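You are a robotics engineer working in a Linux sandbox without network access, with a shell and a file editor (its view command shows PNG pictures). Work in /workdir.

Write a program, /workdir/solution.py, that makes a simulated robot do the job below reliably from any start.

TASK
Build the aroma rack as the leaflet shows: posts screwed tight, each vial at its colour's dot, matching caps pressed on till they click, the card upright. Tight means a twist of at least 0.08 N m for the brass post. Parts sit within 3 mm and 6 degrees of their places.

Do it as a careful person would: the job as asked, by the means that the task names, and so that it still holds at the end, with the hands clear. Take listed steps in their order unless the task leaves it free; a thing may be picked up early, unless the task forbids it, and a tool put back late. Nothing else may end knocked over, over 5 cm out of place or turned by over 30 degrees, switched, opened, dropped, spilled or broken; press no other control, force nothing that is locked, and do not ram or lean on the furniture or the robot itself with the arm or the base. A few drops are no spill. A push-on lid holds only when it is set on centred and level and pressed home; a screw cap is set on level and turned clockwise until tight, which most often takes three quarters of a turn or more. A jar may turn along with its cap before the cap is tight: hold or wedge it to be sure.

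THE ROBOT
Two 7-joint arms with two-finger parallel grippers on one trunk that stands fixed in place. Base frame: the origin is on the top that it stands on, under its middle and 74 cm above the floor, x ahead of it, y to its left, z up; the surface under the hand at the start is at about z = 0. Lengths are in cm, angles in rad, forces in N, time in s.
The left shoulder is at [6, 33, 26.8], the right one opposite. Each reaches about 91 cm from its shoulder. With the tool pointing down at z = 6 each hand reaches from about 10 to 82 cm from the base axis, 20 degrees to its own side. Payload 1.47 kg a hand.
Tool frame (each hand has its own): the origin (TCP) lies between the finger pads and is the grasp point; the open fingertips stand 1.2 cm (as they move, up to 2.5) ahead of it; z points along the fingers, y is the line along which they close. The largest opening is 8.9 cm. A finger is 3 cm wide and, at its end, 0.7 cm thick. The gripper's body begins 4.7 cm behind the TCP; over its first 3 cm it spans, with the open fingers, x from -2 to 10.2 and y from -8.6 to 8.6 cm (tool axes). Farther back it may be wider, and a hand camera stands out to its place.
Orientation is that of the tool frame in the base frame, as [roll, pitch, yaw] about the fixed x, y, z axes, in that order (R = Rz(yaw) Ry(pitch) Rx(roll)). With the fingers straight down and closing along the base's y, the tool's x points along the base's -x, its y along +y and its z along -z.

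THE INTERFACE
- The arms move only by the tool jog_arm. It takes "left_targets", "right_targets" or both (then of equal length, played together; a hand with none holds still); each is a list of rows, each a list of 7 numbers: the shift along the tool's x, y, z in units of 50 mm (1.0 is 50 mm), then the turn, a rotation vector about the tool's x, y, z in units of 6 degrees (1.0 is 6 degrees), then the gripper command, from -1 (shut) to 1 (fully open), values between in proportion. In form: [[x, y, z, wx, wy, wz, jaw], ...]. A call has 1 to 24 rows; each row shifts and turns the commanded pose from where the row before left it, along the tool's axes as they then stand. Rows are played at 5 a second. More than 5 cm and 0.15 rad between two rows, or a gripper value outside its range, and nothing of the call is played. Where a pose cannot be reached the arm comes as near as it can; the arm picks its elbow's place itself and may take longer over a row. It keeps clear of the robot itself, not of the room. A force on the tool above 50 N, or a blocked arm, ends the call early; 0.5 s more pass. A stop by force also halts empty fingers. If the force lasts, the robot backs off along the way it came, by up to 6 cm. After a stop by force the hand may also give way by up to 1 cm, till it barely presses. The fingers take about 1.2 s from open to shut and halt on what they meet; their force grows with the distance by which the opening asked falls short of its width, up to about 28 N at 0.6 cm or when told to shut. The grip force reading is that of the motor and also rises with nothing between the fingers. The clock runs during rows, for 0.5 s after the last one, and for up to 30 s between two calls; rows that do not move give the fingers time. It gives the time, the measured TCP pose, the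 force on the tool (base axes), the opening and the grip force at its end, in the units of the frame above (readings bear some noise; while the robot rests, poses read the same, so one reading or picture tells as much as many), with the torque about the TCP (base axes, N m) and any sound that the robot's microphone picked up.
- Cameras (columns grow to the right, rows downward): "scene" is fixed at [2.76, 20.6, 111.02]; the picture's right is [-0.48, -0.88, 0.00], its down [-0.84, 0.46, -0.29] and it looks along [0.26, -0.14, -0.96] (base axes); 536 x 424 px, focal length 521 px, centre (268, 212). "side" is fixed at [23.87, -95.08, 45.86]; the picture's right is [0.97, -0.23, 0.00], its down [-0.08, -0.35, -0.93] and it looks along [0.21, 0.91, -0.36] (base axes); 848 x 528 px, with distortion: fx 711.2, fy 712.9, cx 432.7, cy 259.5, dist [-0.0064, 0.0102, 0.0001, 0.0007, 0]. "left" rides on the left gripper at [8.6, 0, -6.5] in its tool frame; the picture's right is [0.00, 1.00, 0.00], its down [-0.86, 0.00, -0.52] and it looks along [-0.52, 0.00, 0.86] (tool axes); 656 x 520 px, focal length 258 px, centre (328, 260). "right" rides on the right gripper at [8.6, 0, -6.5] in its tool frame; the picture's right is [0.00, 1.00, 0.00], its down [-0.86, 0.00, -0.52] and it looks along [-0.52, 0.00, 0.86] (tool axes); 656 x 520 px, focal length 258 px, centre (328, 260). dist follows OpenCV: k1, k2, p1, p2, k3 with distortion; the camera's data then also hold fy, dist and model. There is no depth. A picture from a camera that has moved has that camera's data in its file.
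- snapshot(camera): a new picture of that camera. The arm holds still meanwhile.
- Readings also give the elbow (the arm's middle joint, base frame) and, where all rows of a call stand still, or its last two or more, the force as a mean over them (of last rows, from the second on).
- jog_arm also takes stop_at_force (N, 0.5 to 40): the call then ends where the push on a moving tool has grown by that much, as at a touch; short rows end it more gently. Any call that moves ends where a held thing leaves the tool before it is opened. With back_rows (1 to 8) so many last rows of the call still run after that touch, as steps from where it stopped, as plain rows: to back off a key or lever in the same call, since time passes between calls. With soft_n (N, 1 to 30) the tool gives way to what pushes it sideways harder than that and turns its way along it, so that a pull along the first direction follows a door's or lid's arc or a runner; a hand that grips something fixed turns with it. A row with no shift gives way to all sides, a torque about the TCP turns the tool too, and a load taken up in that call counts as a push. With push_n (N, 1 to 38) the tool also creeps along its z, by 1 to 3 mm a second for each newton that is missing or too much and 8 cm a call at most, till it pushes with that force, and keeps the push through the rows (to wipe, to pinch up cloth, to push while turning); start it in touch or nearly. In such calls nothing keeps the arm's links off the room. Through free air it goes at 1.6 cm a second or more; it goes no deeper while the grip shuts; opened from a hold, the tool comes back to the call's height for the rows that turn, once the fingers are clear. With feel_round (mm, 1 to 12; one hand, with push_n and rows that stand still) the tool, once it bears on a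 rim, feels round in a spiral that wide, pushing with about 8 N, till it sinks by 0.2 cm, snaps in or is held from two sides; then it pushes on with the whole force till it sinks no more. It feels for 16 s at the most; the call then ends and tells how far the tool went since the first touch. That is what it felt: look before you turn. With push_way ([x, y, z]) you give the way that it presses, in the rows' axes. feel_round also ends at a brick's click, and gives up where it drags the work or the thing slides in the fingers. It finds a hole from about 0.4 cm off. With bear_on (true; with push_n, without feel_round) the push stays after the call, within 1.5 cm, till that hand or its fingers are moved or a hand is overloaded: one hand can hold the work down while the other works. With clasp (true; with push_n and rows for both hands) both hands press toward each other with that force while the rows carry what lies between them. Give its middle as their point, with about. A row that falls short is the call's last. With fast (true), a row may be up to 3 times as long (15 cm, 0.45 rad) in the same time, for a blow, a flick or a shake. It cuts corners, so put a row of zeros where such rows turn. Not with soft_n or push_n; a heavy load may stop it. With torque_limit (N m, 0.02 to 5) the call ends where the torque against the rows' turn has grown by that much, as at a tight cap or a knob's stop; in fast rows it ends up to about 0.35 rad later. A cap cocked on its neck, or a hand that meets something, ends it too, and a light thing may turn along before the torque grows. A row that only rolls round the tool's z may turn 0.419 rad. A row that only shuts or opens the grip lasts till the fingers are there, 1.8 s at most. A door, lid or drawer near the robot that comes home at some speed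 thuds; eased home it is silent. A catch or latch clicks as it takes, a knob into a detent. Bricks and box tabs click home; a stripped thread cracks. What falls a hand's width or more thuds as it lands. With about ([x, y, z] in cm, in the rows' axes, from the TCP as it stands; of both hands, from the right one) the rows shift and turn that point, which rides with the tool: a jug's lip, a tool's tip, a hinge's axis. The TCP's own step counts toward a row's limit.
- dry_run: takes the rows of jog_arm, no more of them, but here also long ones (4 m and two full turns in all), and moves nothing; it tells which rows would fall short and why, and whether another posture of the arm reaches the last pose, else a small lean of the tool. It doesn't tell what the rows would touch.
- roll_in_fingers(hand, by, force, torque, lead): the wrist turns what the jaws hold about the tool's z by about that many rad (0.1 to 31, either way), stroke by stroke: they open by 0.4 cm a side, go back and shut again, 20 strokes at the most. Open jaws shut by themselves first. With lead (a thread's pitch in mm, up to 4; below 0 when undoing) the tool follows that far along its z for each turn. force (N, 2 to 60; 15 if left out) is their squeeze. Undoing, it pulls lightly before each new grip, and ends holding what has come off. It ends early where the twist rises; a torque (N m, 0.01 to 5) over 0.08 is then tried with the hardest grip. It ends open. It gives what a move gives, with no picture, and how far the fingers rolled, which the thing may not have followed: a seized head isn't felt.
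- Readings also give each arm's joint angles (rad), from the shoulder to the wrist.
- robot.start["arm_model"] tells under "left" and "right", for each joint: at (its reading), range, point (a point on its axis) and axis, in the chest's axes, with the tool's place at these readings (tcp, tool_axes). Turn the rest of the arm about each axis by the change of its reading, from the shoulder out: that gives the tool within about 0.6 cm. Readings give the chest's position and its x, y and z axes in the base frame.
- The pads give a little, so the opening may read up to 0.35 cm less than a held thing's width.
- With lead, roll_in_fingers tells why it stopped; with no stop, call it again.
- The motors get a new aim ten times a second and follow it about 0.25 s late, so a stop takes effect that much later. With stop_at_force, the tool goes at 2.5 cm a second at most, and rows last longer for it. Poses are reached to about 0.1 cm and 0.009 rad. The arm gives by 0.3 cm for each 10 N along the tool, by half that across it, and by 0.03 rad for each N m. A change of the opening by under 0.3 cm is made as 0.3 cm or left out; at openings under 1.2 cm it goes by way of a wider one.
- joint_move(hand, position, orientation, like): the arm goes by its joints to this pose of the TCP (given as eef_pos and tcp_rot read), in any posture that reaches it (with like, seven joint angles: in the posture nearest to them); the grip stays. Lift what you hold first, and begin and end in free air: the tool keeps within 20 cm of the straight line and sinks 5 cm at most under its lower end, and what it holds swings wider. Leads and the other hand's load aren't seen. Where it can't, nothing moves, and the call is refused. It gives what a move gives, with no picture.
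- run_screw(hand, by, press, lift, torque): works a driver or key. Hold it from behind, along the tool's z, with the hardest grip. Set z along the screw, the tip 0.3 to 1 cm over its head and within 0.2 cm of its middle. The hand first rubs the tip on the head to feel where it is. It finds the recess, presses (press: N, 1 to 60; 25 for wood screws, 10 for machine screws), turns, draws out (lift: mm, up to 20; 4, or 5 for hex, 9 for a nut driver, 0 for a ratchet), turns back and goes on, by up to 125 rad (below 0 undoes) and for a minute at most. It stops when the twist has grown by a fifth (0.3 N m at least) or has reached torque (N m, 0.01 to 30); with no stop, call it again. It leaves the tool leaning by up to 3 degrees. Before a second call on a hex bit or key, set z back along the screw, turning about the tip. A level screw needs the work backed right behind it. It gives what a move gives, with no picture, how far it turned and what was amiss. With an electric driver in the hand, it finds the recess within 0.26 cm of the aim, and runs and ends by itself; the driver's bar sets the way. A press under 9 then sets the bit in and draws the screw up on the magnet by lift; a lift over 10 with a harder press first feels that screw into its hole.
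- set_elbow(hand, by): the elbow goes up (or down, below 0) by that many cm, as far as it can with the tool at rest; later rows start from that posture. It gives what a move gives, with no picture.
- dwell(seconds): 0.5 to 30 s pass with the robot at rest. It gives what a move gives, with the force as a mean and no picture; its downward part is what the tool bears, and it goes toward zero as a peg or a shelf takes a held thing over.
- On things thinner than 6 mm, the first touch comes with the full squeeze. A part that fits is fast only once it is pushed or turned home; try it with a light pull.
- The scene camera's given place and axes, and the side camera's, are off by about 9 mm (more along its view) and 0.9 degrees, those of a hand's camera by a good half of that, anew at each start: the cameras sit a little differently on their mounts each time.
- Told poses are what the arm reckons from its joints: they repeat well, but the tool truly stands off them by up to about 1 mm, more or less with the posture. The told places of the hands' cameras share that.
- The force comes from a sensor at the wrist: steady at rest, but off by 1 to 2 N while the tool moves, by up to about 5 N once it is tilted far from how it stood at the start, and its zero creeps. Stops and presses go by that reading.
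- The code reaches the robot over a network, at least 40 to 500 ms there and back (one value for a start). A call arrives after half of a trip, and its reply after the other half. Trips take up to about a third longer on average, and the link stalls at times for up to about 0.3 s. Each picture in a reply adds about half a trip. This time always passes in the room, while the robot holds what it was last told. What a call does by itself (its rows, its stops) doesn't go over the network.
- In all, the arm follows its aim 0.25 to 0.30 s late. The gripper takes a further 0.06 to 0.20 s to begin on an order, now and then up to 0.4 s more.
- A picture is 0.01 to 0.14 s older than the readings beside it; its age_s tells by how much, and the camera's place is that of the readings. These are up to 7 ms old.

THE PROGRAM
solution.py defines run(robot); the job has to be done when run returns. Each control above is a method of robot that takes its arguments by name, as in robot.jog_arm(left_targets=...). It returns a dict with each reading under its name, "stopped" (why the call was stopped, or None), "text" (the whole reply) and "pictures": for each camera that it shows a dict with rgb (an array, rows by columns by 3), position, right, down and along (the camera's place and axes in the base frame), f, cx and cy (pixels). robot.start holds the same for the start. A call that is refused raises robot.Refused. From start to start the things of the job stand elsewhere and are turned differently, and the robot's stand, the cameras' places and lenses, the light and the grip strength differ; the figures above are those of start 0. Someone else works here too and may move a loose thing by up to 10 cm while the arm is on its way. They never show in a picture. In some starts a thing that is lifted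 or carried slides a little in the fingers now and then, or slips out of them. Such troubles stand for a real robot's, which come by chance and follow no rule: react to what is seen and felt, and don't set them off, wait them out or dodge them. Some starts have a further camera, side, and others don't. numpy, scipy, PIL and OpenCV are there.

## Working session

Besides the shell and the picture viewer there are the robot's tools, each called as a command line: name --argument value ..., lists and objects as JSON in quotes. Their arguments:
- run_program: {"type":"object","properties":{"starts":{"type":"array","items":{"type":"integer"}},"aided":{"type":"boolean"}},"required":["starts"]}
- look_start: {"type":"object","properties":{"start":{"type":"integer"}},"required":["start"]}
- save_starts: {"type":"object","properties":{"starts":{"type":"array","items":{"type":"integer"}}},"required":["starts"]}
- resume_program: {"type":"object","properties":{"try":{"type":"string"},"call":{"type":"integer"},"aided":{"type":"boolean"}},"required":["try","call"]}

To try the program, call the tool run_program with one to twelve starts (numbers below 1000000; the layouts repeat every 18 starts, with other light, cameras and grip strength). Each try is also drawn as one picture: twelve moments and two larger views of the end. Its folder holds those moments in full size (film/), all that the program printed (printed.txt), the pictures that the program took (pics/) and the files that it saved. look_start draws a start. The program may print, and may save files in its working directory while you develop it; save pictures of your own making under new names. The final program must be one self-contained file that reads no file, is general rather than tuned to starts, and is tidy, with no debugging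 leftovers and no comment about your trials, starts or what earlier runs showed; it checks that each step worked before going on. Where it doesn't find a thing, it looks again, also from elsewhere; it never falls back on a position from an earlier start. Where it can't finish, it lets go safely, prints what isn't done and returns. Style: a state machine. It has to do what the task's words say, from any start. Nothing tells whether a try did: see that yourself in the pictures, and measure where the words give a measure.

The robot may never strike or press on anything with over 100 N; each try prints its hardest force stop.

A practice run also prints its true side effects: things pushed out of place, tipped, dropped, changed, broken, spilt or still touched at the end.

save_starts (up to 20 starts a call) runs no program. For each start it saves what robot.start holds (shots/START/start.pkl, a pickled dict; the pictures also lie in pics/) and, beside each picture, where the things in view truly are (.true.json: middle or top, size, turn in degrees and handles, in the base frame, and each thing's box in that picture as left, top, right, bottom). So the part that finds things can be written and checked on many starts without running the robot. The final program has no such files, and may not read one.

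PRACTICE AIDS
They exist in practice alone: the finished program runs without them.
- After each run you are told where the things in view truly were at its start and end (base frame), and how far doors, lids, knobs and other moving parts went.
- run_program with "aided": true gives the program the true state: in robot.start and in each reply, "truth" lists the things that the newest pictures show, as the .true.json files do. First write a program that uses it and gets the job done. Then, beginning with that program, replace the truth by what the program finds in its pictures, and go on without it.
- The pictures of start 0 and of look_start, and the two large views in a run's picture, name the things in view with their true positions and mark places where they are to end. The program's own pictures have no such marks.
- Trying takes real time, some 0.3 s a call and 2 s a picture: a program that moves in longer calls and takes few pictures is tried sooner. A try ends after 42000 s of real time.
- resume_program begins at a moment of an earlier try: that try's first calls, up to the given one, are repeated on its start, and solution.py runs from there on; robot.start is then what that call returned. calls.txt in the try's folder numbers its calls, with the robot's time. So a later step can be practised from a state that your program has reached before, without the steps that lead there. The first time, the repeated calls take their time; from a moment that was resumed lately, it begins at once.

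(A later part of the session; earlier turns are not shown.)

```bash
cd /workdir && ls && wc -l src/*.py && cat dev/build.sh && cat src/z_job.py
```

```text
data
dev
pics
runs
shots
solution.py
src
start0
v
   132 src/a_head.py
   130 src/b_arm.py
   254 src/c_world.py
   186 src/d_plan.py
   151 src/e_body.py
   253 src/f_see.py
   501 src/g_find.py
   235 src/h_eyes.py
   407 src/i_grip.py
   255 src/j_hands.py
   172 src/k_fit.py
   243 src/z_job.py
  2919 total
#!/bin/bash
# build.sh dev | final | file
cd /workdir; cat src/[a-z]_*.py dev/note.py > dev/lib.py
if [ "$1" = final ]; then python dev/strip.py; elif [ "$1" = dev ]; then cat dev/lib.py dev/tail.py > solution.py; else cat dev/lib.py $1 > solution.py; fi
python -c "import ast;ast.parse(open('solution.py').read())"


# ---------------------------------------------------------------------------------------------
# The job as a state machine
# ---------------------------------------------------------------------------------------------

TRIES_PER_PART, RECOVERIES, RIGHTINGS = 30, 40, 4


class Job:
    """Each state is a method that gives the next one; a trouble in any of them leads to recover."""

    def __init__(self, robot):
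        self.world = World()
        self.body = Body(robot, Planner(robot.start, self.world))
        self.eyes = Eyes(self.body)
        self.hands = Hands(self.body, self.eyes)
        self.fitter = Fitter(self.hands)
        self.part = self.seat = self.carry = self.trouble = self.failed = None
        self.tries, self.hemmed_in = Counter(), []

    def run(self):
        state = self.survey
        while state is not None:
            try:
                state = state()
            except Trouble as trouble:
                note("TROUBLE", state.__name__, trouble)
                self.trouble, self.failed = trouble, state
                state = self.stop if isinstance(trouble, Hopeless) else self.recover

    def survey(self):
        """Finds the board and the base, calibrates the cameras on the base, then finds all parts."""
        world, eyes = self.world, self.eyes
        world.board, views = None, eyes.survey("right")
        world.board = guess = find_board(views) if views else None
        views += eyes.survey("left")
        world.board = find_board(views) if views else None
        if world.board is None:
            raise Trouble("the work board is not to be seen")
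        if guess is None or gap(guess, world.board)[0] > 3:
            views += eyes.survey("left")
        world.place(world.base, find_base(views, world, TopView()))
        if world.base.pose is None:
            raise Trouble("the base is not to be seen")
        eyes.calibrate(views)
        world.board = fit(OUTLINES["board"], world.board, views, doubt_of(0.5, 1e-3, 1e-4, 0.01), WIDE)
        world.dots = dot_colours(world.base.pose, views)
        if world.dots is None:
            raise Trouble("the dots on the base cannot be read")
        for parts in ([world.rail], [world.card], world.vials, world.caps, world.posts):
            eyes.detect(parts, views, fallen=parts is world.posts)
        return self.choose

    def choose(self):
        """Goes on with the first part in the leaflet's order that is not in its place.

        A missing part is sought first, since the hands could run into it. A post across the board's edge would roll
        away at the least nudge, so it is made safe next.
        """
        world = self.world
        todo = [part for part in world.parts if not part.done]
        unsure = [part for part in world.parts if part.seat is None and (part.pose is None or part.doubted)]
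        unsure.sort(key=lambda part: part.pose is not None)
        if not todo and not unsure:
            return self.inspect
        perched = [part for part in todo if part not in unsure + self.hemmed_in and world.is_perched(part)]
        alike = perched or [part for part in todo if part.kind == todo[0].kind]
        self.part = unsure[0] if unsure else min(alike, key=self.hemmed_in.count)
        self.tries[self.part] += 1
        if self.tries[self.part] > TRIES_PER_PART:
            raise Hopeless(f"the {self.part.name} could not be fitted")
        return self.locate if unsure else self.plan

    def locate(self):
        part = self.part
        if part.pose is None or not self.eyes.study(part):
            self.eyes.seek(part)
        part.doubted = False
        return self.choose

    def plan(self):
        part, grips = self.part, self.hands.grips
        if is_fallen(part) and not self.eyes.study(part):
            return self.choose
        if part is self.world.base:
            self.seat, self.carry = None, grips.base_carry()
            if self.carry is None:
                part.done = True
                return self.choose
        elif self.world.seat_under(part) is not None:
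            self.seat = self.world.seat_under(part)
            self.carry = grips.carry(part, [(0.0, part.pose)], SEAT_GRIPS[part.kind])
            if self.carry is None:
                raise Hopeless(f"the {part.name} cannot be reached in its seat")
            return self.revisit
        else:
            self.seat, self.carry = grips.next_carry(part, self.world.free_seats(part))
            if self.carry is None:
                self.hemmed_in.append(part)
                return self.roll if self.hemmed_in.count(part) > 1 else self.choose
        note("PLAN", part.name, "seat" if self.seat is not None else self.carry.place.frame[:3, 2:].T, self.carry.hand,
             self.carry.cost, self.carry.grip.cost, self.carry.pick.cost, self.carry.pick.rise)
        return self.take

    def roll(self):
        """Rolls a round part away from a wall; what does not lie by one is slid instead."""
        self.carry = self.hands.grips.roll(self.part)
        if self.carry is None:
            return self.slide
        note("ROLL", self.part.name, self.carry.hand, self.carry.cost, self.part.pose[:3, 3])
        self.hands.roll(self.part, self.carry)
        return self.choose

    def slide(self):
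        """Slides a part that the fingers cannot get around into the open."""
        self.carry = self.hands.grips.slide(self.part)
        if self.carry is None:
            raise Hopeless(f"the {self.part.name} cannot be gripped")
        note("PUSH", self.part.name, self.carry.hand, self.carry.pick.tool[:3, 2], self.carry.cost, (self.carry.place.frame - self.part.pose)[:3, 3])
        self.hands.slide(self.part, self.carry)
        self.hands.grips.shun(self.part, self.carry, self.carry.pick)
        return self.choose

    def take(self):
        self.hands.approach(self.part, self.carry)
        self.hands.lift()
        return self.set_down if self.seat is None else self.insert

    def revisit(self):
        """Goes back to a part that stands in its seat but is not yet as it should be."""
        note("REVISIT", self.part.name)
        self.hands.approach(self.part, self.carry)
        return self.fastening()

    def fastening(self):
        states = {"post": self.screw, "cap": self.press, "card": self.steady}
        return self.let_go if self.hands.is_by_edges else states.get(self.part.kind, self.let_go)

    def set_down(self):
        self.hands.set_down(self.carry.place, self.carry.place.frame)
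        self.hands.grips.moved_from[self.part].append(self.carry.pick.frame)
        self.part.done = self.part is self.world.base
        return self.choose

    def insert(self):
        self.fitter.insert(self.seat)
        return self.fastening()

    def screw(self):
        if not self.fitter.screw(self.seat):
            raise Lost(self.part, "does not get tight")
        return self.verify

    def press(self):
        if not self.fitter.press():
            raise Lost(self.part, "does not click")
        return self.verify

    def steady(self):
        self.fitter.steady(self.seat)
        return self.verify

    def let_go(self):
        self.hands.release(self.world.base.pose @ self.seat)
        return self.verify

    def verify(self):
        """Looks whether the part has stayed in its seat, now that the fingers are off it."""
        part, hand = self.part, self.hands.hand
        self.body.back_off(hand)
        views = [self.eyes.snap(hand)]
        self.fitter.sight(self.seat, views[0])
        if not self.fitter.is_seated(part, self.seat, views):
            raise Lost(part, "has not stayed in its seat")
        leans = part.kind == "card" and abs(self.fitter.lean(self.seat, views)) > 2 * UPRIGHT
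        if leans and self.tries["righting"] < RIGHTINGS:
            self.tries["righting"] += 1
            raise Lost(part, "leans in its slot")
        part.seat, part.done = self.seat, True
        self.world.set_base(self.world.base.pose)
        return self.choose

    def recover(self):
        """Gets the hand out of the way, with a held part put back where it came from."""
        if self.world.dots is None:
            self.tries["survey"] += 1
            return self.survey if self.tries["survey"] < 3 else self.stop
        if isinstance(self.trouble, Lost):
            self.trouble.part.doubted = True
        if self.failed in (self.take, self.revisit, self.roll, self.slide):
            self.hands.grips.shun(self.part, self.carry, self.carry.pick)
        elif self.failed in (self.set_down, self.insert) and self.hands.is_holding:
            self.hands.grips.shun(self.part, self.carry, self.carry.place)
            self.world.base.doubted |= self.failed == self.insert
        self.tries["recover"] += 1
        if self.tries["recover"] > RECOVERIES:
            return self.stop
        if self.hands.is_holding:
            return self.put_aside if self.failed == self.put_back else self.put_back
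        self.hands.withdraw()
        return self.choose

    def put_back(self):
        self.hands.put_back()
        return self.choose

    def put_aside(self):
        self.hands.put_aside()
        self.hands.withdraw()
        return self.choose

    def inspect(self):
        """Looks the finished rack over from both sides."""
        world, eyes, views = self.world, self.eyes, []
        for x in (-10, 6):
            views += eyes.look_at(apply(world.base.pose, (x, 0, 9)), views, world.parts, distances=(19, 24))
        if not views or not eyes.confirm(world.base, views, SURE / 2):
            raise Lost(world.base, "is not at its place")
        loose = [part for part in [world.rail, *world.caps, world.card]
                 if eyes.in_view(part, views) > 0.45 and not self.fitter.is_seated(part, part.seat, views)]
        for part in loose:
            part.unseat()
        if loose:
            raise Lost(loose[0], "is no longer in its seat")
        return self.stop

    def stop(self):
        """Lets go of what is held, takes the hands clear and tells what is not done."""
        hands = self.hands
        steps = [lambda: hands.is_holding and hands.put_back(), lambda: hands.is_holding and hands.put_aside(),
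                 hands.withdraw, lambda: self.body.park("left"), lambda: self.body.park("right")]
        for step in steps:
            try:
                step()
            except Trouble as trouble:
                print(f"While stopping: {trouble}.")
        missing = [part.name for part in self.world.parts if not part.done]
        print(f"Not done ({self.trouble}): {', '.join(missing)}." if missing else "The aroma rack is built.")


def run(robot):
    Job(robot).run()
```

```bash
cd /workdir && cat src/k_fit.py
```

```text
# ---------------------------------------------------------------------------------------------
# Fitting parts to the rack
# ---------------------------------------------------------------------------------------------

# How far above its seat a part first meets the rack, and how far above it may come to rest.
ENTRY = {"post": STUD_HEIGHT, "rail": POST_LENGTH - POST_SHOULDER, "vial": POCKET_DEPTH + POST_SHOULDER + RAIL[2],
         "cap": 1.3, "card": HOLDER[2]}
HOME = {"post": 0.62, "rail": 0.25, "vial": 0.3, "cap": 0.45, "card": 0.7}
ON_POINT, UPRIGHT = 0.96, 1.4 * DEG
CANT, GUIDING = 12 * DEG, 15.0
TIGHT, THREAD, PRESSES = 0.12, 1.0, (24, 33, 40)


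class Fitter:
    """Lowers a held part into its seat on the rack and fastens it there."""

    def __init__(self, hands):
        self.hands, self.body, self.eyes, self.world = hands, hands.body, hands.eyes, hands.world

    def sight(self, seat, view):
        """Where the view shows the seat to be; a cap's seat goes with its vial, which has some play."""
        world, eyes, part = self.world, self.eyes, self.hands.part
        least = 0.3 if part is world.rail else 0.12
        if eyes.in_view(world.base, [view]) > least and not eyes.confirm(world.base, [view], SURE / 2):
            raise Lost(world.base, "is not at its place")
        frame = world.base.pose @ seat
        if part.kind == "cap":
            vial = world.vials[COLOURS.index(part.colour)]
            score, found = eyes.refit(vial, [view])
            if score < SURE / 4:
                vial.unseat()
                raise Lost(vial, "is no longer in its seat")
            aside = (apply(found, STOPPER[1] * EZ) - frame[:3, 3]) * (1, 1, 0)
            note("vial top", score, aside, part=vial, frame=found)
            frame = shifted(frame, aside) if score > SURE and length(aside) < 0.35 else frame
        return self.hands.matched(frame, self.hands.carry.place.frame)

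    def peer(self):
        """A view of the base past the held rail, which hides it from straight above."""
        hand, across = self.hands.hand, self.world.base.pose[:3, 1]
        self.body.move(hand, shifted(self.body.aim[hand], math.copysign(8.0, across[0]) * across), stop_at_force=TOUCH)
        return self.hands.check_load()

    def insert(self, seat):
        """Lowers the held part into the seat, having looked where that is from afar and from close by."""
        hands, kind = self.hands, self.hands.part.kind
        view = hands.bring(hands.carry.place)
        frame = self.sight(seat, self.peer() if kind == "rail" else view)
        over = ENTRY[kind] + (2.0 if kind == "cap" else 0.9)
        if kind == "card":
            hands.gauge(shifted(frame, -2.0 * self.world.base.pose[:3, 1]))
            self.body.go(hands.hand, shifted(self.body.aim[hands.hand], over * EZ), speed=4)
        self.body.go(hands.hand, shifted(hands.tool_for(frame), over * EZ), stop_at_force=TOUCH)
        frame = self.sight(seat, hands.check_load())
        if kind == "post":
            hands.lower(frame, ENTRY[kind], ON_POINT)
            if self.coax(frame):
                return
            self.body.go(hands.hand, shifted(self.body.aim[hands.hand], 0.9 * EZ), speed=3, stop_at_force=TOUCH)
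            frame = self.sight(seat, hands.check_load())
        if hands.is_by_edges:
            self.sidle(frame)
        else:
            hands.lower(frame, ENTRY[kind], HOME[kind])

    def sidle(self, frame):
        """Enters a card that is held by its edges corner first, slides it to the slot's end and rights it there."""
        body, hands, hand = self.body, self.hands, self.hands.hand
        along, across = self.world.base.pose[:3, :2].T
        corner = frame[:3, 3] + CARD[0] / 2 * along
        hands.lower(shifted(swung(frame, corner, CANT * across), -0.7 * along), ENTRY["card"], HOME["card"])
        body.go(hand, shifted(body.aim[hand], 0.6 * EZ), speed=2)
        body.move(hand, shifted(body.aim[hand], 1.2 * along), speed=0.8, stop_at_force=TOUCH)
        note("sidled", (hands.held_pose() - swung(frame, corner, CANT * across))[:3, 3] @ self.world.base.pose[:3, :3], body.force(hand), sound(body))
        body.go(hand, shifted(body.aim[hand], -0.08 * along), speed=1)
        upright = swung(body.aim[hand], corner + ENTRY["card"] * EZ, -CANT * across)
        if body.move(hand, upright, speed=2, stop_at_force=GUIDING):
            note("righted", (hands.held_pose() - frame)[:3, 3] @ self.world.base.pose[:3, :3], body.force(hand))
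            body.move(hand, shifted(upright, -1.2 * EZ), speed=1, stop_at_force=TOUCH)
        note("sunk", (hands.held_pose() - frame)[:3, 3] @ self.world.base.pose[:3, :3], body.force(hand), sound(body))
        hands.feel_load()
        if hands.height_over(frame) > HOME["card"]:
            raise Trouble("the card does not go down to its place")

    def coax(self, frame):
        """Works a post that has caught on the point of its stud down onto it; tells whether it went."""
        body, hands, hand = self.body, self.hands, self.hands.hand
        rolls = [0.08] * 5 + [-0.08] * 10 + [0.08] * 5
        wiggle = [body.row(hand, np.eye(4), flat_pose(0, 0, 0, roll)) for roll in rolls], dict(push_n=7, soft_n=2)
        spiral = body.still_rows(hand, 4), dict(push_n=9, feel_round=2)
        for rows, options in (wiggle, spiral, wiggle, spiral):
            if hands.height_over(frame) < HOME["post"]:
                break
            body.call("jog_arm", **{hand + "_targets": rows}, **options)
            body.take_aim(hand)
            hands.feel_load()
            note("coax", list(options), hands.height_over(frame), body.force(hand), sound(body))
        return hands.height_over(frame) < HOME["post"]

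    def screw(self, seat):
        """Turns the post down its stud; tells whether it came to bear the torque."""
        body, hand = self.body, self.hands.hand
        wrist, tight = body.posture(hand)[6], False
        self.world.place(self.hands.part, self.world.base.pose @ seat)
        body.load[hand] = None
        for _ in range(4):
            reply = body.call("roll_in_fingers", hand=hand, by=20.0, force=15, torque=TIGHT, lead=THREAD)
            note("roll", sound(body), self.body.tool(hand)[:3, 3] - body.aim[hand][:3, 3])
            tight = "torque" in (reply["stopped"] or "")
            if tight:
                break
        body.take_aim(hand)
        self.hands.release(self.world.base.pose @ seat)
        back = (wrist - body.posture(hand)[6]) * body.planner.arms[hand].wrist_sense
        body.go(hand, *[body.aim[hand] @ flat_pose(0, 0, 0, back * step / 4) for step in (1, 2, 3, 4)])
        return tight

    def press(self):
        """Lets go of the cap on its vial and presses it with the shut fingertips; tells whether it clicked."""
        body, hands, hand = self.body, self.hands, self.hands.hand
        cap = hands.held_pose() if hands.is_holding else hands.part.pose
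        hands.release(cap)
        top = pose(apply(cap, (CAP_HEIGHT + reach_of_tips(0.0)) * EZ), body.aim[hand][:3, :3])
        body.go(hand, shifted(body.aim[hand], (CAP_HEIGHT + 0.6) * EZ), speed=4, settle=0)
        body.set_jaw(hand, 0.0)
        body.go(hand, shifted(top, 0.5 * EZ), speed=4)
        for force in PRESSES:
            if self.has_clicked():
                break
            body.move(hand, shifted(top, -1.8 * EZ), speed=1.0, stop_at_force=force)
            note("press", force, body.tool(hand)[:3, 3] - top[:3, 3], body.force(hand), sound(body))
        return self.has_clicked()

    def has_clicked(self):
        return any(word in sound for sound in self.body.heard for word in ("snap", "click"))

    def steady(self, seat):
        """Lets go of the card in its slot and rights it between the barely open fingers while it leans."""
        body, hands, hand = self.body, self.hands, self.hands.hand
        frame = hands.matched(self.world.base.pose @ seat, hands.carry.place.frame)
        if not hands.is_holding:
            body.go(hand, frame @ hands.carry.grip.tool, speed=2, stop_at_force=TOUCH)
        hands.release(frame)
        for attempt in range(9):
            body.rest()
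            lean = self.lean(seat, [self.eyes.snap(hand)])
            if abs(lean) < UPRIGHT:
                return
            if attempt:
                body.go(hand, shifted(body.aim[hand], math.copysign(0.06, lean) * self.world.base.pose[:3, 1]), speed=1)
            body.set_jaw(hand, CARD[1] + 0.06)
            note("guided", body.opening(hand))
            body.rest(1.0)
            body.set_jaw(hand, hands.carry.grip.opening)

    def lean(self, seat, views):
        """By what angle about its lower edge the card leans in the slot."""
        slot = self.world.base.pose @ seat
        _, frame = fit_card_in_slot(slot, views, self.world.things([self.world.card]), across=0.03)
        note("lean", turn_vector(slot[:3, :3].T @ frame[:3, :3])[0] / DEG, part=self.world.card, frame=frame)
        return turn_vector(slot[:3, :3].T @ frame[:3, :3])[0]

    def is_seated(self, part, seat, views):
        """Whether the views bear out that the part is in its seat; the pale card shows less well than the rest."""
        frame, hiders = self.world.base.pose @ seat, self.world.things([part])
        outline, doubt = OUTLINES[part.kind], doubt_of(0.03, 0.2, 0.004, 0.003)
        fits = [fit(outline, shifted(frame, rise * EZ), views, doubt, hiders=hiders) for rise in (0.0, 0.5, 1.0)]
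        score = max(merit(part, found, views, hiders) - 0.08 * (found[2, 3] - frame[2, 3]) for found in fits)
        note("seated", part.name, score, part=part, frame=frame)
        return score > (SURE / 2 if part.kind == "card" else SURE)
```

```bash
cd /workdir && cat src/g_find.py
```

```text
# ---------------------------------------------------------------------------------------------
# Finding the parts in pictures
# ---------------------------------------------------------------------------------------------

TABLE_LOW, TABLE_HIGH = np.array([-14.0, -68.0]), np.array([76.0, 70.0])
PIN_CONTRAST, HOLLOW_SHADE, FILLING = 12.0, 0.16, np.linspace(1.2, 4.0, 6)
# Steps along, up and about a fallen part from which it is fitted again.
RESTARTS = np.array([(x, 0, z, 0, lean, 0) for x, z, lean in (
    (0, 0, 0), (0.6, 0, 0), (-0.6, 0, 0), (0, 0.6, 0), (0, -0.6, 0), (0, 0, 0.25), (0, 0, -0.25))], float)
# Heights of the card's middle dot with slopes of its row of dots in degrees: as it lies, and as it stands or leans.
DOT_ROWS = [(height, 0) for height in (0.3, 1.4, 3.4, 6.0, 9.0, 12.5)] + [
    (floor + CARD_DOTS[2, 2] * math.sin(slope * DEG), slope) for floor in (0.5, 2.7) for slope in (90, 70, 45)]
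MOUNT_DOUBT = np.array([0.3, 0.3, 0.8, 0.01, 0.01, 0.01])
# Radius, lower and upper end of the coloured stretch of the round parts.
PAINTED = {"post": (POST_RADIUS, 0, POST_SHOULDER), "vial": (VIAL_RADIUS, *BAND), "cap": (CAP_RADIUS, 0, CAP_RIM)}


class TopView:
    """A patch of the table as a grid, on which pictures are laid out as if seen from above."""

    def __init__(self, low=TABLE_LOW, high=TABLE_HIGH, step=0.15):
        self.low, self.step = np.maximum(low, TABLE_LOW), step
        axes = [np.arange(a, max(b, a + 1), step) for a, b in zip(self.low, np.minimum(high, TABLE_HIGH))]
        self.points = np.stack(np.meshgrid(*axes, [0.0], indexing="ij"), -1)[:, :, 0].astype(np.float32)

    def lay(self, view, image, height):
        """The image on the grid at that height, and how much each cell of it is worth."""
        frame = view.frame.astype(np.float32)
        offsets = self.points - frame[:3, 3]
        offsets[..., 2] += height
        local = cv2.transform(offsets, frame[:3, :3].T)
        pixels = view.centre.astype(np.float32) + view.focus * local[..., :2] / np.maximum(local[..., 2:], 0.1)
        steepness = -offsets[..., 2] / np.sqrt(np.einsum("ijk,ijk->ij", offsets, offsets))
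        worth = view.read(view.clear, pixels / 8) * np.clip(5 * (steepness - 0.5), 0, 1)
        return view.read(image, pixels), worth * cv2.inRange(pixels, (4, 4), tuple(view.size - 5.0)) / 255

    def edge_field(self, views, height):
        """The edges that the views agree on at that height, as doubled angles of their normals."""
        field, total = 0.0, 0.0
        for view in views:
            lab, worth = self.lay(view, view.lab, height)
            dx, dy = (cv2.Sobel(lab, -1, *order, scale=1 / 8) for order in ((0, 1), (1, 0)))
            xx, yy, xy = ((a * b).sum(-1) for a, b in ((dx, dx), (dy, dy), (dx, dy)))
            field = field + np.dstack([xx - yy, 2 * xy]) * (worth / (xx + yy + 1.5 ** 2))[..., None]
            total = total + worth
        return field / np.maximum(total, min(len(views), 1.5))[..., None]

    def match(self, field, outline, yaw=0.0):
        """For each cell, how well the edges follow a flat outline that is centred on it."""
        cells = np.round((outline.points @ turn(EZ * yaw).T)[:, :2] / self.step).astype(int)
        angles = 2 * (np.arctan2(outline.tangents[:, 1], outline.tangents[:, 0]) + yaw)
        half = np.abs(cells).max(0)
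        result = 0.0
        for channel, weights in enumerate((np.cos(angles), np.sin(angles))):
            kernel = np.zeros(2 * half + 1, np.float32)
            np.add.at(kernel, tuple((cells + half).T), -weights / len(cells))
            result = result + cv2.filter2D(field[..., channel], -1, kernel, borderType=cv2.BORDER_CONSTANT)
        return result

    def rings(self, field, radius):
        return self.match(field, Outline([], 0.1).circles(radius, [0], 0, 0))

    def peaks(self, scores, count, apart=1.2, least=0.0):
        size = 2 * round(apart / self.step) + 1
        tops = (scores >= cv2.dilate(scores, np.ones((size, size), np.uint8))) & (scores > least)
        return self.points[tops][np.argsort(-scores[tops])[:count]].astype(float)

    def read(self, scores, points):
        cells = ((points[..., :2] - self.low) / self.step)[..., ::-1].astype(np.float32)
        return cv2.remap(scores, cells, None, cv2.INTER_LINEAR)

    def rows(self, combs, count, yaws):
        """Poses at which rows of five circles, given as (ring scores, sideways offset), fit best."""
        middles = self.peaks(combs[0][0], 60)
        if not len(middles):
            return []
        along = np.array([level(yaw) for yaw in yaws])
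        scores = np.mean([np.sqrt(np.maximum(self.read(cv2.dilate(rings, None), middles[:, None] + x * along
                                                       + y * np.cross(EZ, along)), 0))
                          for rings, y in combs for x in HOLES], 0)
        return [(scores[index].max(), flat_pose(*middles[index], yaws[scores[index].argmax()]))
                for index in np.argsort(-scores.max(1))[:count]]

    def colour_map(self, views, colour, height):
        """How much the views agree on seeing the colour at that height over each cell."""
        agreed, total = 0.0, 0.0
        for view in views:
            layer, worth = self.lay(view, view.likeness(colour), height)
            agreed, total = agreed + layer * worth, total + worth
        return agreed / np.maximum(total, 0.7)


def patch_around(point, reach):
    return TopView(point[:2] - reach, point[:2] + reach)


def middle_of(part, frame=None):
    frame = part.pose if frame is None else frame
    return apply(frame, EZ * HEIGHTS[part.kind] / 2)


def is_fallen(part):
    return part.kind in PAINTED and abs(part.pose[2, 2]) < 0.97


def nearest_views(views, point, count, hiders=()):
    views = [view for view in views if view.shows(point[None], hiders, 12)[0]]
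    return sorted(views, key=lambda view: length(view.frame[:3, 3] - point))[:count]


def doubt_of(shift, rise, lean, spin):
    return np.array([shift, shift, rise, lean, lean, spin])


def fit_lying(outline, frame, middle, views, reaches, hiders=(), rise=0.3, lean=0.15):
    """Fits a round part that lies on its side, or leans on a low edge."""
    pivot = flat_pose(*middle, heading(frame[:3, 2]))
    return fit(outline, frame, views, np.array([0.6, 0.6, rise, 1e-3, lean, 0.25]), reaches, pivot, hiders)


def colour_share(part, frame, views, hiders=(), colour=None):
    """How much of the part's coloured stretch has its colour, if the part were at that pose."""
    radius, low, high = PAINTED[part.kind]
    outward = np.array([level(angle) for angle in np.arange(16) * math.pi / 8])
    shares = np.array([0.2, 0.4, 0.6, 0.8])
    points = (radius * outward + np.multiply.outer(low + shares * (high - low), EZ)[:, None]).reshape(-1, 3)
    normals = np.tile(outward, (4, 1))
    if part.kind != "vial":
        points = np.vstack([points, 0.7 * radius * outward + high * EZ, 0.7 * radius * outward])
        normals = np.vstack([normals, np.tile(EZ, (16, 1)), np.tile(-EZ, (16, 1))])
    points, normals, found = apply(frame, points), normals @ frame[:3, :3].T, []
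    for view in views:
        shown = view.shows(points, hiders) & ((unit(view.frame[:3, 3] - points) * normals).sum(1) > 0.25)
        if shown.any():
            image = view.likeness(colour or part.colour or "brass")
            found += list(view.read(image, view.project(points[shown])[None])[0])
    return float(np.mean(found)) if len(found) >= 4 else None


def find_board(views):
    """Matches the board's edges and rings; beyond its end lies warmer wood, unlike beyond the table's."""
    top, outline = TopView(step=0.25), Outline([], 1.0).rectangle(BOARD, 0, 0, BOARD_TOP)
    field, warmth = top.edge_field(views, BOARD_TOP), cv2.blur(top.colour_map(views, "warm", BOARD_TOP), (9, 90))
    rings = cv2.dilate(top.rings(top.edge_field(views, BOARD_TOP + RING_HEIGHT), RING_RADIUS), None, iterations=2)
    beyond, within = (top.read(warmth, top.points - (BOARD[1] / 2 + step) * EY) for step in (2.5, -2.5))
    likely = (np.abs(top.points[..., 0] - 33) < 14) & (np.abs(top.points[..., 1]) < 20)
    scores = {}
    for yaw in np.arange(-6, 6.1, 0.5) * DEG:
        ringed = sum(top.read(rings, top.points + turn(EZ * yaw) @ (x, y, 0)) for x, y in BOARD_RINGS)
        scores[yaw] = likely * (top.match(field, outline, yaw) + 0.2 * ringed + np.minimum(beyond - within, 0.04))
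    yaw = max(scores, key=lambda angle: scores[angle].max())
    note("board", scores[yaw].max(), np.where(np.abs(top.points[..., 1] - top.points.reshape(-1, 3)[scores[yaw].argmax()][1]) > 3, scores[yaw], 0).max())
    frame = flat_pose(*top.points.reshape(-1, 3)[scores[yaw].argmax()], yaw)
    frame = fit(outline, frame, views, doubt_of(0.5, 1e-3, 1e-4, 0.01))
    return frame if support(outline, frame, views)[0] > 0.15 else None


def find_base(views, world, top):
    """Looks in each view by itself, so that the cameras need not be calibrated yet."""
    guesses, outline = [], OUTLINES["base" if world.rail.seat is None else "rack"]
    for view in views:
        field = top.edge_field([view], BASE[2] + 0.5)
        dots, yaws = top.rings(field, 0.8), np.arange(360) * DEG
        if world.rail.seat is None:
            rows = top.rows([(top.rings(field, HOLE_RADIUS), 0.0), (dots, DOT_Y - ROW_Y)], 2, yaws)
        else:
            rows = [(score, frame @ flat_pose(x, 0, 0, yaw) @ pose((0, ROW_Y - DOT_Y, 0)))
                    for score, frame in top.rows([(dots, 0.0)], 1, yaws) for x in HOLES[1:4] for yaw in (0, math.pi)]
        guesses += [(score, frame, view) for score, frame in rows]
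    found = []
    for _, frame, view in sorted(guesses, key=lambda guess: -guess[0])[:5 if world.rail.seat is None else 18]:
        frame = fit(outline, frame @ pose((-ROW_X, -ROW_Y, 0.5)), [view], doubt_of(1.0, 0.6, 0.06, 0.05))
        score, amount = support(outline, frame, [view])
        if score > 0.45 and amount > 0.4 and dot_colours(frame, [view]):
            found.append((score * min(amount, 0.8), frame))
    return max(found, key=lambda entry: entry[0])[1] if found else None


def dot_colours(base, views):
    """The colours of the dots, from the plain end of the base to its card slot; None if unclear."""
    ring = np.array([0.35 * level(angle) for angle in range(6)])
    points = apply(base, (ring + np.array([(ROW_X + x, DOT_Y, DOT_Z) for x in HOLES])[:, None]).reshape(-1, 3))
    table = np.zeros((5, 5))
    for view in views:
        shown = view.shows(points)
        for index, colour in enumerate(COLOURS):
            values = view.read(view.likeness(colour), view.project(points)[None])[0] * shown
            table[:, index] += values.reshape(5, -1).mean(1)
    rows, columns = linear_sum_assignment(-table)
    return [COLOURS[index] for index in columns] if np.sort(table[rows, columns])[1] > 0.4 else None


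def bedded(part, frame, world):
    """A flat part's pose, with the fit's small errors of height and tilt taken out."""
    under = apply(frame, COVERS[part.kind][:, :3]) - COVERS[part.kind][:, 3:] * EZ
    floors, floor = world.floor(under), float(world.floor(frame[:3, 3]))
    if floors.max() == floor and np.abs(under[:, 2] - floor).max() < 0.4:
        return pose((*frame[:2, 3], floor), align(frame[:3, 2], EZ) @ frame[:3, :3])
    return shifted(frame, max(0.0, (floors - under[:, 2]).max()) * EZ)


def find_rail(views, world, top):
    """Looks in all views together, then in each by itself, which also finds a rail that leans on something."""
    outline, hiders, found = OUTLINES["rail"], world.things([world.rail]), []
    pockets = apply(world.base.pose, [(ROW_X + x, ROW_Y, 0) for x in HOLES])
    free = np.all([np.linalg.norm((top.points - pocket)[..., :2], axis=-1) > 1.5 for pocket in pockets], 0)
    starts = [(world.base.pose @ world.free_seats(world.rail)[0], views)]
    aloft = BOARD_TOP + BASE[2] + POST_LENGTH * np.arange(1, 5) / 4 if any(post.done for post in world.posts) else []
    for group in [views] + [[view] for view in nearest_views(views, top.points.mean((0, 1)), 4)]:
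        for floor in [BOARD_TOP, 0.4, 0.0, 2.0, BOARD_TOP + BASE[2], *aloft]:
            rings = top.rings(top.edge_field(group, floor + RAIL[2]), HOLE_RADIUS) * (free | (floor in aloft))
            rows = top.rows([(rings, 0.0)], 2, np.arange(180) * DEG)
            starts += [(shifted(frame, floor * EZ), group) for _, frame in rows]
        while starts:
            frame, seen_in = starts.pop()
            near = nearest_views(views, frame[:3, 3], 5) or views
            if seen_in is not views:
                frame = fit(outline, frame, seen_in, doubt_of(1.0, 1.0, 0.1, 0.05), WIDE[2:], hiders=hiders)
            frame = fit(outline, frame, near, doubt_of(1.0, 0.4, 0.05, 0.05), hiders=hiders)
            score, amount = support(outline, frame, near, hiders)
            sunk = bedded(world.rail, frame, world)[2, 3] - frame[2, 3] > 0.5
            found.append((0.0 if sunk else score * min(1, amount / 0.6), frame))
        score, frame = max(found, key=lambda entry: entry[0])
        if score > 0.7:
            break
    return bedded(world.rail, frame, world) if score > 0.45 else None


def fit_card_in_slot(slot, views, hiders, across=0.06):
    """Fits the card in a slot, in which it has play to lean: how well that holds, and its pose."""
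    doubt, found = np.array([0.15, across, 0.02, 0.05, 0.003, 0.012]), []
    for angle in symmetric(0, 2.5, 5):
        frame = fit(OUTLINES["card"], slot @ pose(rotation=turn(EX * angle * DEG)), views, doubt, NEAR, slot, hiders)
        score, amount = support(OUTLINES["card"], frame, views, hiders)
        found.append((score * min(1, amount / 0.3), frame))
    return max(found, key=lambda entry: entry[0])


def find_card(views, world, top):
    """Looks for the card upright in its stand or its slot, and else wherever it may have fallen."""
    hiders, found = world.things([world.card]), [(0.35, None)]
    for slot in world.card_slots():
        near = nearest_views(views, apply(slot, 7 * EZ), 4)
        found += [fit_card_in_slot(slot, near, hiders)] if near else []
    if max(score for score, _ in found) < 0.55:
        found += find_fallen_card(views, world, top)
    return max(found, key=lambda entry: entry[0])[1]


def dot_rows(view, top):
    """Where the view shows the card's row of dots, as (score, pose at the middle dot with z along the row)."""
    yaws, rows = np.arange(0, 360, 4) * DEG, []
    for height, slope in DOT_ROWS:
        ways = np.array([level(yaw) * math.cos(slope * DEG) + EZ * math.sin(slope * DEG) for yaw in yaws])
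        steps = np.multiply.outer(CARD_DOTS[:, 2] - CARD_DOTS[2, 2], ways)
        maps = [cv2.blur(top.colour_map([view], colour + " dot", height + step[0, 2]), (3, 3))
                for colour, step in zip(HUES, steps)]
        middles = top.peaks(maps[2], 8, 0.5, 0.1)
        if len(middles):
            scores = np.mean([np.sqrt(top.read(image, middles[:, None] + step)) for image, step in zip(maps, steps)], 0)
            middle, way = np.unravel_index(scores.argmax(), scores.shape)
            rows.append((scores.max(), axis_pose(middles[middle] + height * EZ, ways[way])))
    return [row for row in rows if row[0] > 0.5]


def count_dots(frame, views, hiders):
    """How many of the card's coloured dots the views show where the pose puts them."""
    found = set()
    for view in views:
        face = np.sign((view.frame[:3, 3] - frame[:3, 3]) @ frame[:3, 1])
        points = apply(frame, CARD_DOTS * (face, face, 1))
        for colour, pixel, shown in zip(HUES, view.project(points), view.shows(points, hiders)):
            if shown and view.read(view.likeness(colour + " dot"), pixel[None, None])[0, 0] > 0.5:
                found.add(colour)
    return len(found)


def find_fallen_card(views, world, top):
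    """Poses, as (score, pose), of a card that lies, leans or stands free.

    The leaflet shows such dots too, but a card fitted to those would hang in the air.
    """
    outline, hiders, starts, found = OUTLINES["dotted card"], world.things([world.card]), [], []

    def hovering(frame):
        return clearance(world.ground() + hiders, place_spheres(frame[None], COVERS["card"]))[0]

    rows = [(score, row, view) for view in views for score, row in dot_rows(view, top)]
    for _, row, view in sorted(rows, key=lambda entry: -entry[0])[:8]:
        for spin, pitch in itertools.product(range(0, 360, 20), symmetric(0, 15, 35)):
            frame = row @ pose(rotation=turn(EZ * spin * DEG) @ turn(EX * pitch * DEG)) @ pose(-CARD_DOTS[2])
            if unit(view.frame[:3, 3] - row[:3, 3]) @ frame[:3, 1] > 0.2:
                frame = fit(outline, frame, [view], doubt_of(1.0, 1.5, 0.15, 0.1), WIDE[2:], pose(row[:3, 3]), hiders)
                score, amount = support(outline, frame, [view], hiders)
                starts.append((score * min(1, amount / 0.35) * (hovering(frame) < 3.0), frame, view))
    for _, frame, view in sorted(starts, key=lambda entry: -entry[0])[:40]:
        pivot = pose(apply(frame, CARD_DOTS[2]))
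        near = nearest_views(views, pivot[:3, 3], 4) or [view]
        frame = fit(outline, frame, near, doubt_of(0.5, 0.5, 0.05, 0.03), NEAR, pivot, hiders)
        score, amount = support(outline, frame, near, hiders)
        found.append((score * min(1, amount / 0.35) * (count_dots(frame, near, hiders) > 1), frame))
    return [(score, laid_flat(frame, world)) for score, frame in found if score > 0.45 and hovering(frame) < 1.2]


def laid_flat(frame, world):
    """The card's pose, with the fit's small errors taken out where it lies flat on something."""
    under = apply(frame, COVERS["card"][:, :3] - CARD[1] / 2 * EY)
    floor = world.floor(under).max()
    if np.abs(under[:, 2] - floor).max() > 0.25:
        return frame
    return pose((*frame[:2, 3], floor + CARD[1] / 2), align(frame[:3, 1], EZ) @ frame[:3, :3])


def pin_evidence(frame, views, hiders):
    """Above zero if a thin pin stands out where the post's pose puts it, below if none does."""
    axis, found = apply(frame, np.outer(np.linspace(POST_SHOULDER + 0.3, PIN_TOP + 0.1, 6), EZ)), []
    for view in views:
        across = unit(np.cross(frame[:3, 2], view.frame[:3, 3] - axis[0]))
        points = axis[:, None] + np.outer((-0.6, -0.25, 0, 0.25, 0.6), across)
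        shown = view.shows(points.reshape(-1, 3), [*hiders, SHAPES["post"][0].moved(frame)]).reshape(-1, 5).all(1)
        lab = view.read(view.lab, view.project(points))[shown]
        found += list(np.linalg.norm(lab[:, 1:4, None] - lab[:, None, ::4], axis=-1).min(2).mean(1) / PIN_CONTRAST - 1)
    return sum(found) / (len(found) + 4)


def filling_evidence(frame, views, hiders):
    """Above zero if the speckled filling is where the vial's pose puts it, below if it is not."""
    points, found = apply(frame, np.outer(FILLING, EZ)), []
    for view in views:
        speckles = view.read(view.likeness("speckled"), view.project(points)[None])[0]
        found += list(2 * speckles[view.shows(points, hiders)] - 1)
    return sum(found) / (len(found) + 4)


def hollow_evidence(frame, views, hiders):
    """Above zero if the cap's dark hollow and its plain top are where the pose puts them, below if not."""
    outward, found = np.array([level(angle) for angle in np.arange(20) * math.pi / 10]), []
    for view in views:
        sight = view.frame[:3, 3] - apply(frame, EZ * CAP_HEIGHT / 2)
        facing = unit(sight) @ frame[:3, 2]
        end = EZ * (CAP_HEIGHT - 0.07 if facing > 0 else 0.07)
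        points = apply(frame, outward[:, None] * [[CAP_BORE + 0.12], [CAP_BORE - 0.2]] + end)
        shown = view.shows(points.reshape(-1, 3), hiders).reshape(-1, 2).all(1)
        if shown.sum() > 10 and abs(facing) > 0.3 and length(sight) < 32:
            rim, inside = view.read(view.lab, view.project(points))[shown, :, 0].T + 8
            found.append(-facing * np.clip(np.median(np.log(rim / inside)) / HOLLOW_SHADE - 1, -0.6, 1.5))
    return sum(found) / (len(found) + 0.2)


END_EVIDENCE = {"post": pin_evidence, "vial": filling_evidence, "cap": hollow_evidence}


def end_for_end(part, frame):
    """The round part's pose with its ends swapped about the middle of its coloured stretch."""
    return frame @ pose(EZ * (CAP_HEIGHT if part.kind == "cap" else sum(PAINTED[part.kind][1:])), turn(EY * math.pi))


def merit(part, frame, views, hiders, outline=None, by_colour=False):
    """How well the views bear out that the part is at that pose, from 0 to 1.

    Glare or shade may hide a colour, so clear edges count without it, unless parts are told apart by colour.
    """
    score, amount = support(outline or OUTLINES[part.kind], frame, views, hiders)
    if part.kind in PAINTED:
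        share = colour_share(part, frame, views, hiders)
        score *= min(1, max(0.7 if share is None else share / 0.4, 0 if by_colour else (score - 0.4) / 0.25))
    if part.kind == "cap":
        score *= np.clip(0.9 + 0.1 * frame[2, 2] + 2 * hollow_evidence(frame, views, hiders), 0.1, 1)
    return score * min(1, amount / 0.3)


def colour_spots(part, views, world, top, heights):
    """The places, each at one of the heights over the floor, where the views agree best on the part's colour."""
    floor, layers = world.floor(top.points), []
    for height in heights:
        scores = top.colour_map(views, part.colour or "brass", floor + height)
        if part.colour == "black":
            scores = scores - cv2.GaussianBlur(scores, (0, 0), 2.5 / top.step)
        layers.append(cv2.GaussianBlur(scores, (0, 0), 0.7 / top.step) - 0.02 * (height - heights[0]))
    spots = top.peaks(np.max(layers, 0), 30, 1.0, 0.15)
    if not len(spots):
        return spots
    best = np.argmax([top.read(layer, spots[None])[0] for layer in layers], 0)
    return free_spots(spots, world, [part], np.array(heights)[best])


def free_spots(spots, world, parts, height):
    """The spots, raised to that height over the floor, that nothing else is known to take up."""
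    spots = spots * (1, 1, 0) + np.multiply.outer(world.floor(spots) + height, EZ)
    solids = [solid for part in world.parts if part not in parts for solid in part.solids()]
    return spots[np.min([solid.distance(spots) for solid in solids + world.room() + world.frame], 0) > 0.3]


def find_standing(parts, views, world, top):
    """Poses at which round parts of one kind may stand; a cap may do so on its head."""
    kind, hiders = parts[0].kind, world.things(parts)
    radius, low, high = PAINTED[kind]
    rings = top.rings(top.edge_field(views, world.floor(top.points) + high), radius)
    spots = list(free_spots(top.peaks(rings, 40, 1.0, 0.15), world, parts, high)[:3 + len(parts)])
    spots += [spot for part in parts for spot in colour_spots(part, views, world, top, [(low + high) / 2])[:3]]
    if kind == "vial":
        spots = list(free_spots(apply(world.board, [(*cup, 0) for cup in BOARD_CUPS]), world, parts, high)) + spots
    starts = [flat_pose(*spot[:2], float(world.floor(spot))) for spot in spots]
    frames = []
    for start in starts + [world.base.pose @ seat for part in parts for seat in world.free_seats(part)]:
        near = nearest_views(views, apply(start, high * EZ), 4)
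        if near and all(length(frame[:3, 3] - start[:3, 3]) > 0.6 for frame in frames):
            frames.append(fit(OUTLINES[kind], start, near, doubt_of(0.6, 0.02, 0.01, 1e-3), NEAR, hiders=hiders))
    return frames + [end_for_end(parts[0], frame) for frame in frames if kind == "cap"]


def fallen_guesses(part, spot, views, world):
    """Poses about the spot, lying or leaning, that put the part's colours where the views show them."""
    radius, low, high = PAINTED[part.kind]
    middle, colour = (low + high) / 2, part.colour or "brass"
    inside = [(x - middle, y) for x in np.linspace(low + 0.2, high - 0.2, 5) for y in (0.2 - radius, radius - 0.2)]
    around = [(x, 1.75 * y) for x, y in inside] + [(low - middle - 0.7, y) for y in (-0.5, 0, 0.5)]
    pin = [(high - middle + x, 0) for x in (0.4, 0.9) if part.kind == "post"]
    probes = [(colour, 1.0, inside + pin), (colour, -0.6, around)]
    if part.kind == "vial":
        probes.append(("speckled", 0.6, [(x - middle, y) for x in FILLING for y in (-0.5, 0.5)]))
    axes = np.array([level(yaw * DEG) * math.cos(lean * DEG) + EZ * math.sin(lean * DEG)
                     for lean in (0, 15, -15, 30, -30, 48, -48) for yaw in range(0, 360, 12)])
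    centres = spot + np.mgrid[-1.2:1.3:0.3, -1.2:1.3:0.3, -0.5:0.6:0.5].reshape(3, -1).T
    ends = centres[:, None, None] + np.array([[-middle], [high - middle]]) * axes[:, None]
    hover = (ends[..., 2] - world.floor(ends)).min(-1) - radius * np.hypot(axes[:, 0], axes[:, 1])
    scores = np.minimum(hover + 0.45, 0) - 0.03 * np.abs(hover) - 0.08 * np.abs(axes[:, 2])
    for view in views:
        across = unit(np.cross(axes, view.frame[:3, 3] - spot))
        for name, weight, places in probes:
            offsets = view.project(spot + np.array(places) @ np.stack([axes, across], 1)) - view.project(spot)
            values = view.read(view.likeness(name), view.project(centres)[:, None] + offsets.reshape(-1, 2))
            scores += weight / len(views) * values.reshape(*scores.shape, -1).mean(-1)
    best, chosen, alike = scores.max(0), [], 0.82 if part.kind == "cap" else 0.95
    for index in np.argsort(-best):
        if best[index] > best.max() - 0.15 and all(abs(axes[index] @ axes[other]) < alike for other in chosen):
            chosen.append(index)
    return [axis_pose(centres[scores[:, index].argmax()] - middle * axes[index], axes[index]) for index in chosen[:12]]


def rested(part, frame, world):
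    """The pose in which a round part that lies about there comes to rest on table, board and base."""
    stations = np.linspace(0, HEIGHTS[part.kind], 29)
    radii = np.max([np.where(stations <= 2 * solid.half[2] + 0.15, solid.half[0], 0) for solid in SHAPES[part.kind]], 0)
    stations -= HEIGHTS[part.kind] / 2
    middle, along = middle_of(part, frame), level(heading(frame[:3, 2]))
    leans = np.arange(-36, 36.1, 0.5) * DEG
    floors = world.floor(middle + np.outer(stations, along))
    heights = (floors + np.outer(1 / np.cos(leans), radii) - np.outer(np.sin(leans), stations)).max(1)
    best = np.argmin(heights + np.sin(leans) * (radii ** 2 @ stations) / (radii ** 2).sum())
    axis = along * math.cos(leans[best]) + EZ * math.sin(leans[best])
    return axis_pose(np.array([*middle[:2], heights[best]]) + stations[0] * axis, axis)


def best_fallen(part, starts, views, world, hiders):
    """Fits a fallen part from several guesses, at rest on the floor and free, and keeps the pose that explains most."""
    outline, centre = OUTLINES["open cap" if part.kind == "cap" else part.kind], EZ * sum(PAINTED[part.kind][1:]) / 2

    def fits(frame):
        options = [(rested(part, frame, world), 0.04)] + [(frame, 0.3)] * (len(views) > 1)
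        return [fit_lying(outline, start, apply(start, centre), views, NEAR, hiders, rise, rise / 2)
                for start, rise in options]

    def evidence(frame):
        score, amount = support(outline, frame, views, hiders)
        hover = middle_of(part, frame)[2] - middle_of(part, rested(part, frame, world))[2]
        return ((score - 0.3) * amount / len(views) + 0.18 * END_EVIDENCE[part.kind](frame, views, hiders)
                - 0.06 * min(abs(hover), 1) + 0.4 * min(hover + 0.1, 0))

    frame = max([found for start in starts for found in fits(start)], key=evidence)
    if support(outline, frame, views, hiders)[0] > 0.3:
        pivot = flat_pose(*apply(frame, centre), heading(frame[:3, 2]))
        starts = [pivot @ twist(step) @ inverse(pivot) @ frame for step in RESTARTS]
        frame = max([frame] + [found for start in starts for found in fits(start)], key=evidence)
    other = max(fits(end_for_end(part, frame)), key=evidence)
    return other if evidence(other) > evidence(frame) + 0.02 else frame


def find_fallen(parts, views, world, top):
    """Poses at which round parts of one kind and colour may lie or lean."""
    part, hiders, frames = parts[0], world.things(parts), []
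    for spot in colour_spots(part, views, world, top, PAINTED[part.kind][0] + np.arange(4.0))[:4 + 2 * len(parts)]:
        near = nearest_views(views, spot, 4)
        if near:
            frames.append(best_fallen(part, fallen_guesses(part, spot, near, world), near, world, hiders))
    return frames


def allot(parts, frames, views, world):
    """Gives each part the pose that suits it best, if any does; no two parts share a place."""
    hiders = world.things(parts)
    options = [(merit(part, frame, nearest_views(views, middle_of(part, frame), 4, hiders), hiders, by_colour=True),
                part, frame) for part in parts for frame in frames]
    found = {}
    for score, part, frame in sorted(options, key=lambda option: -option[0]):
        apart = all(length(middle_of(part, frame) - middle_of(other, found[other][1])) > 1.4 for other in found)
        if score > 0.1 and part not in found and apart:
            found[part] = score, frame
    return found
```

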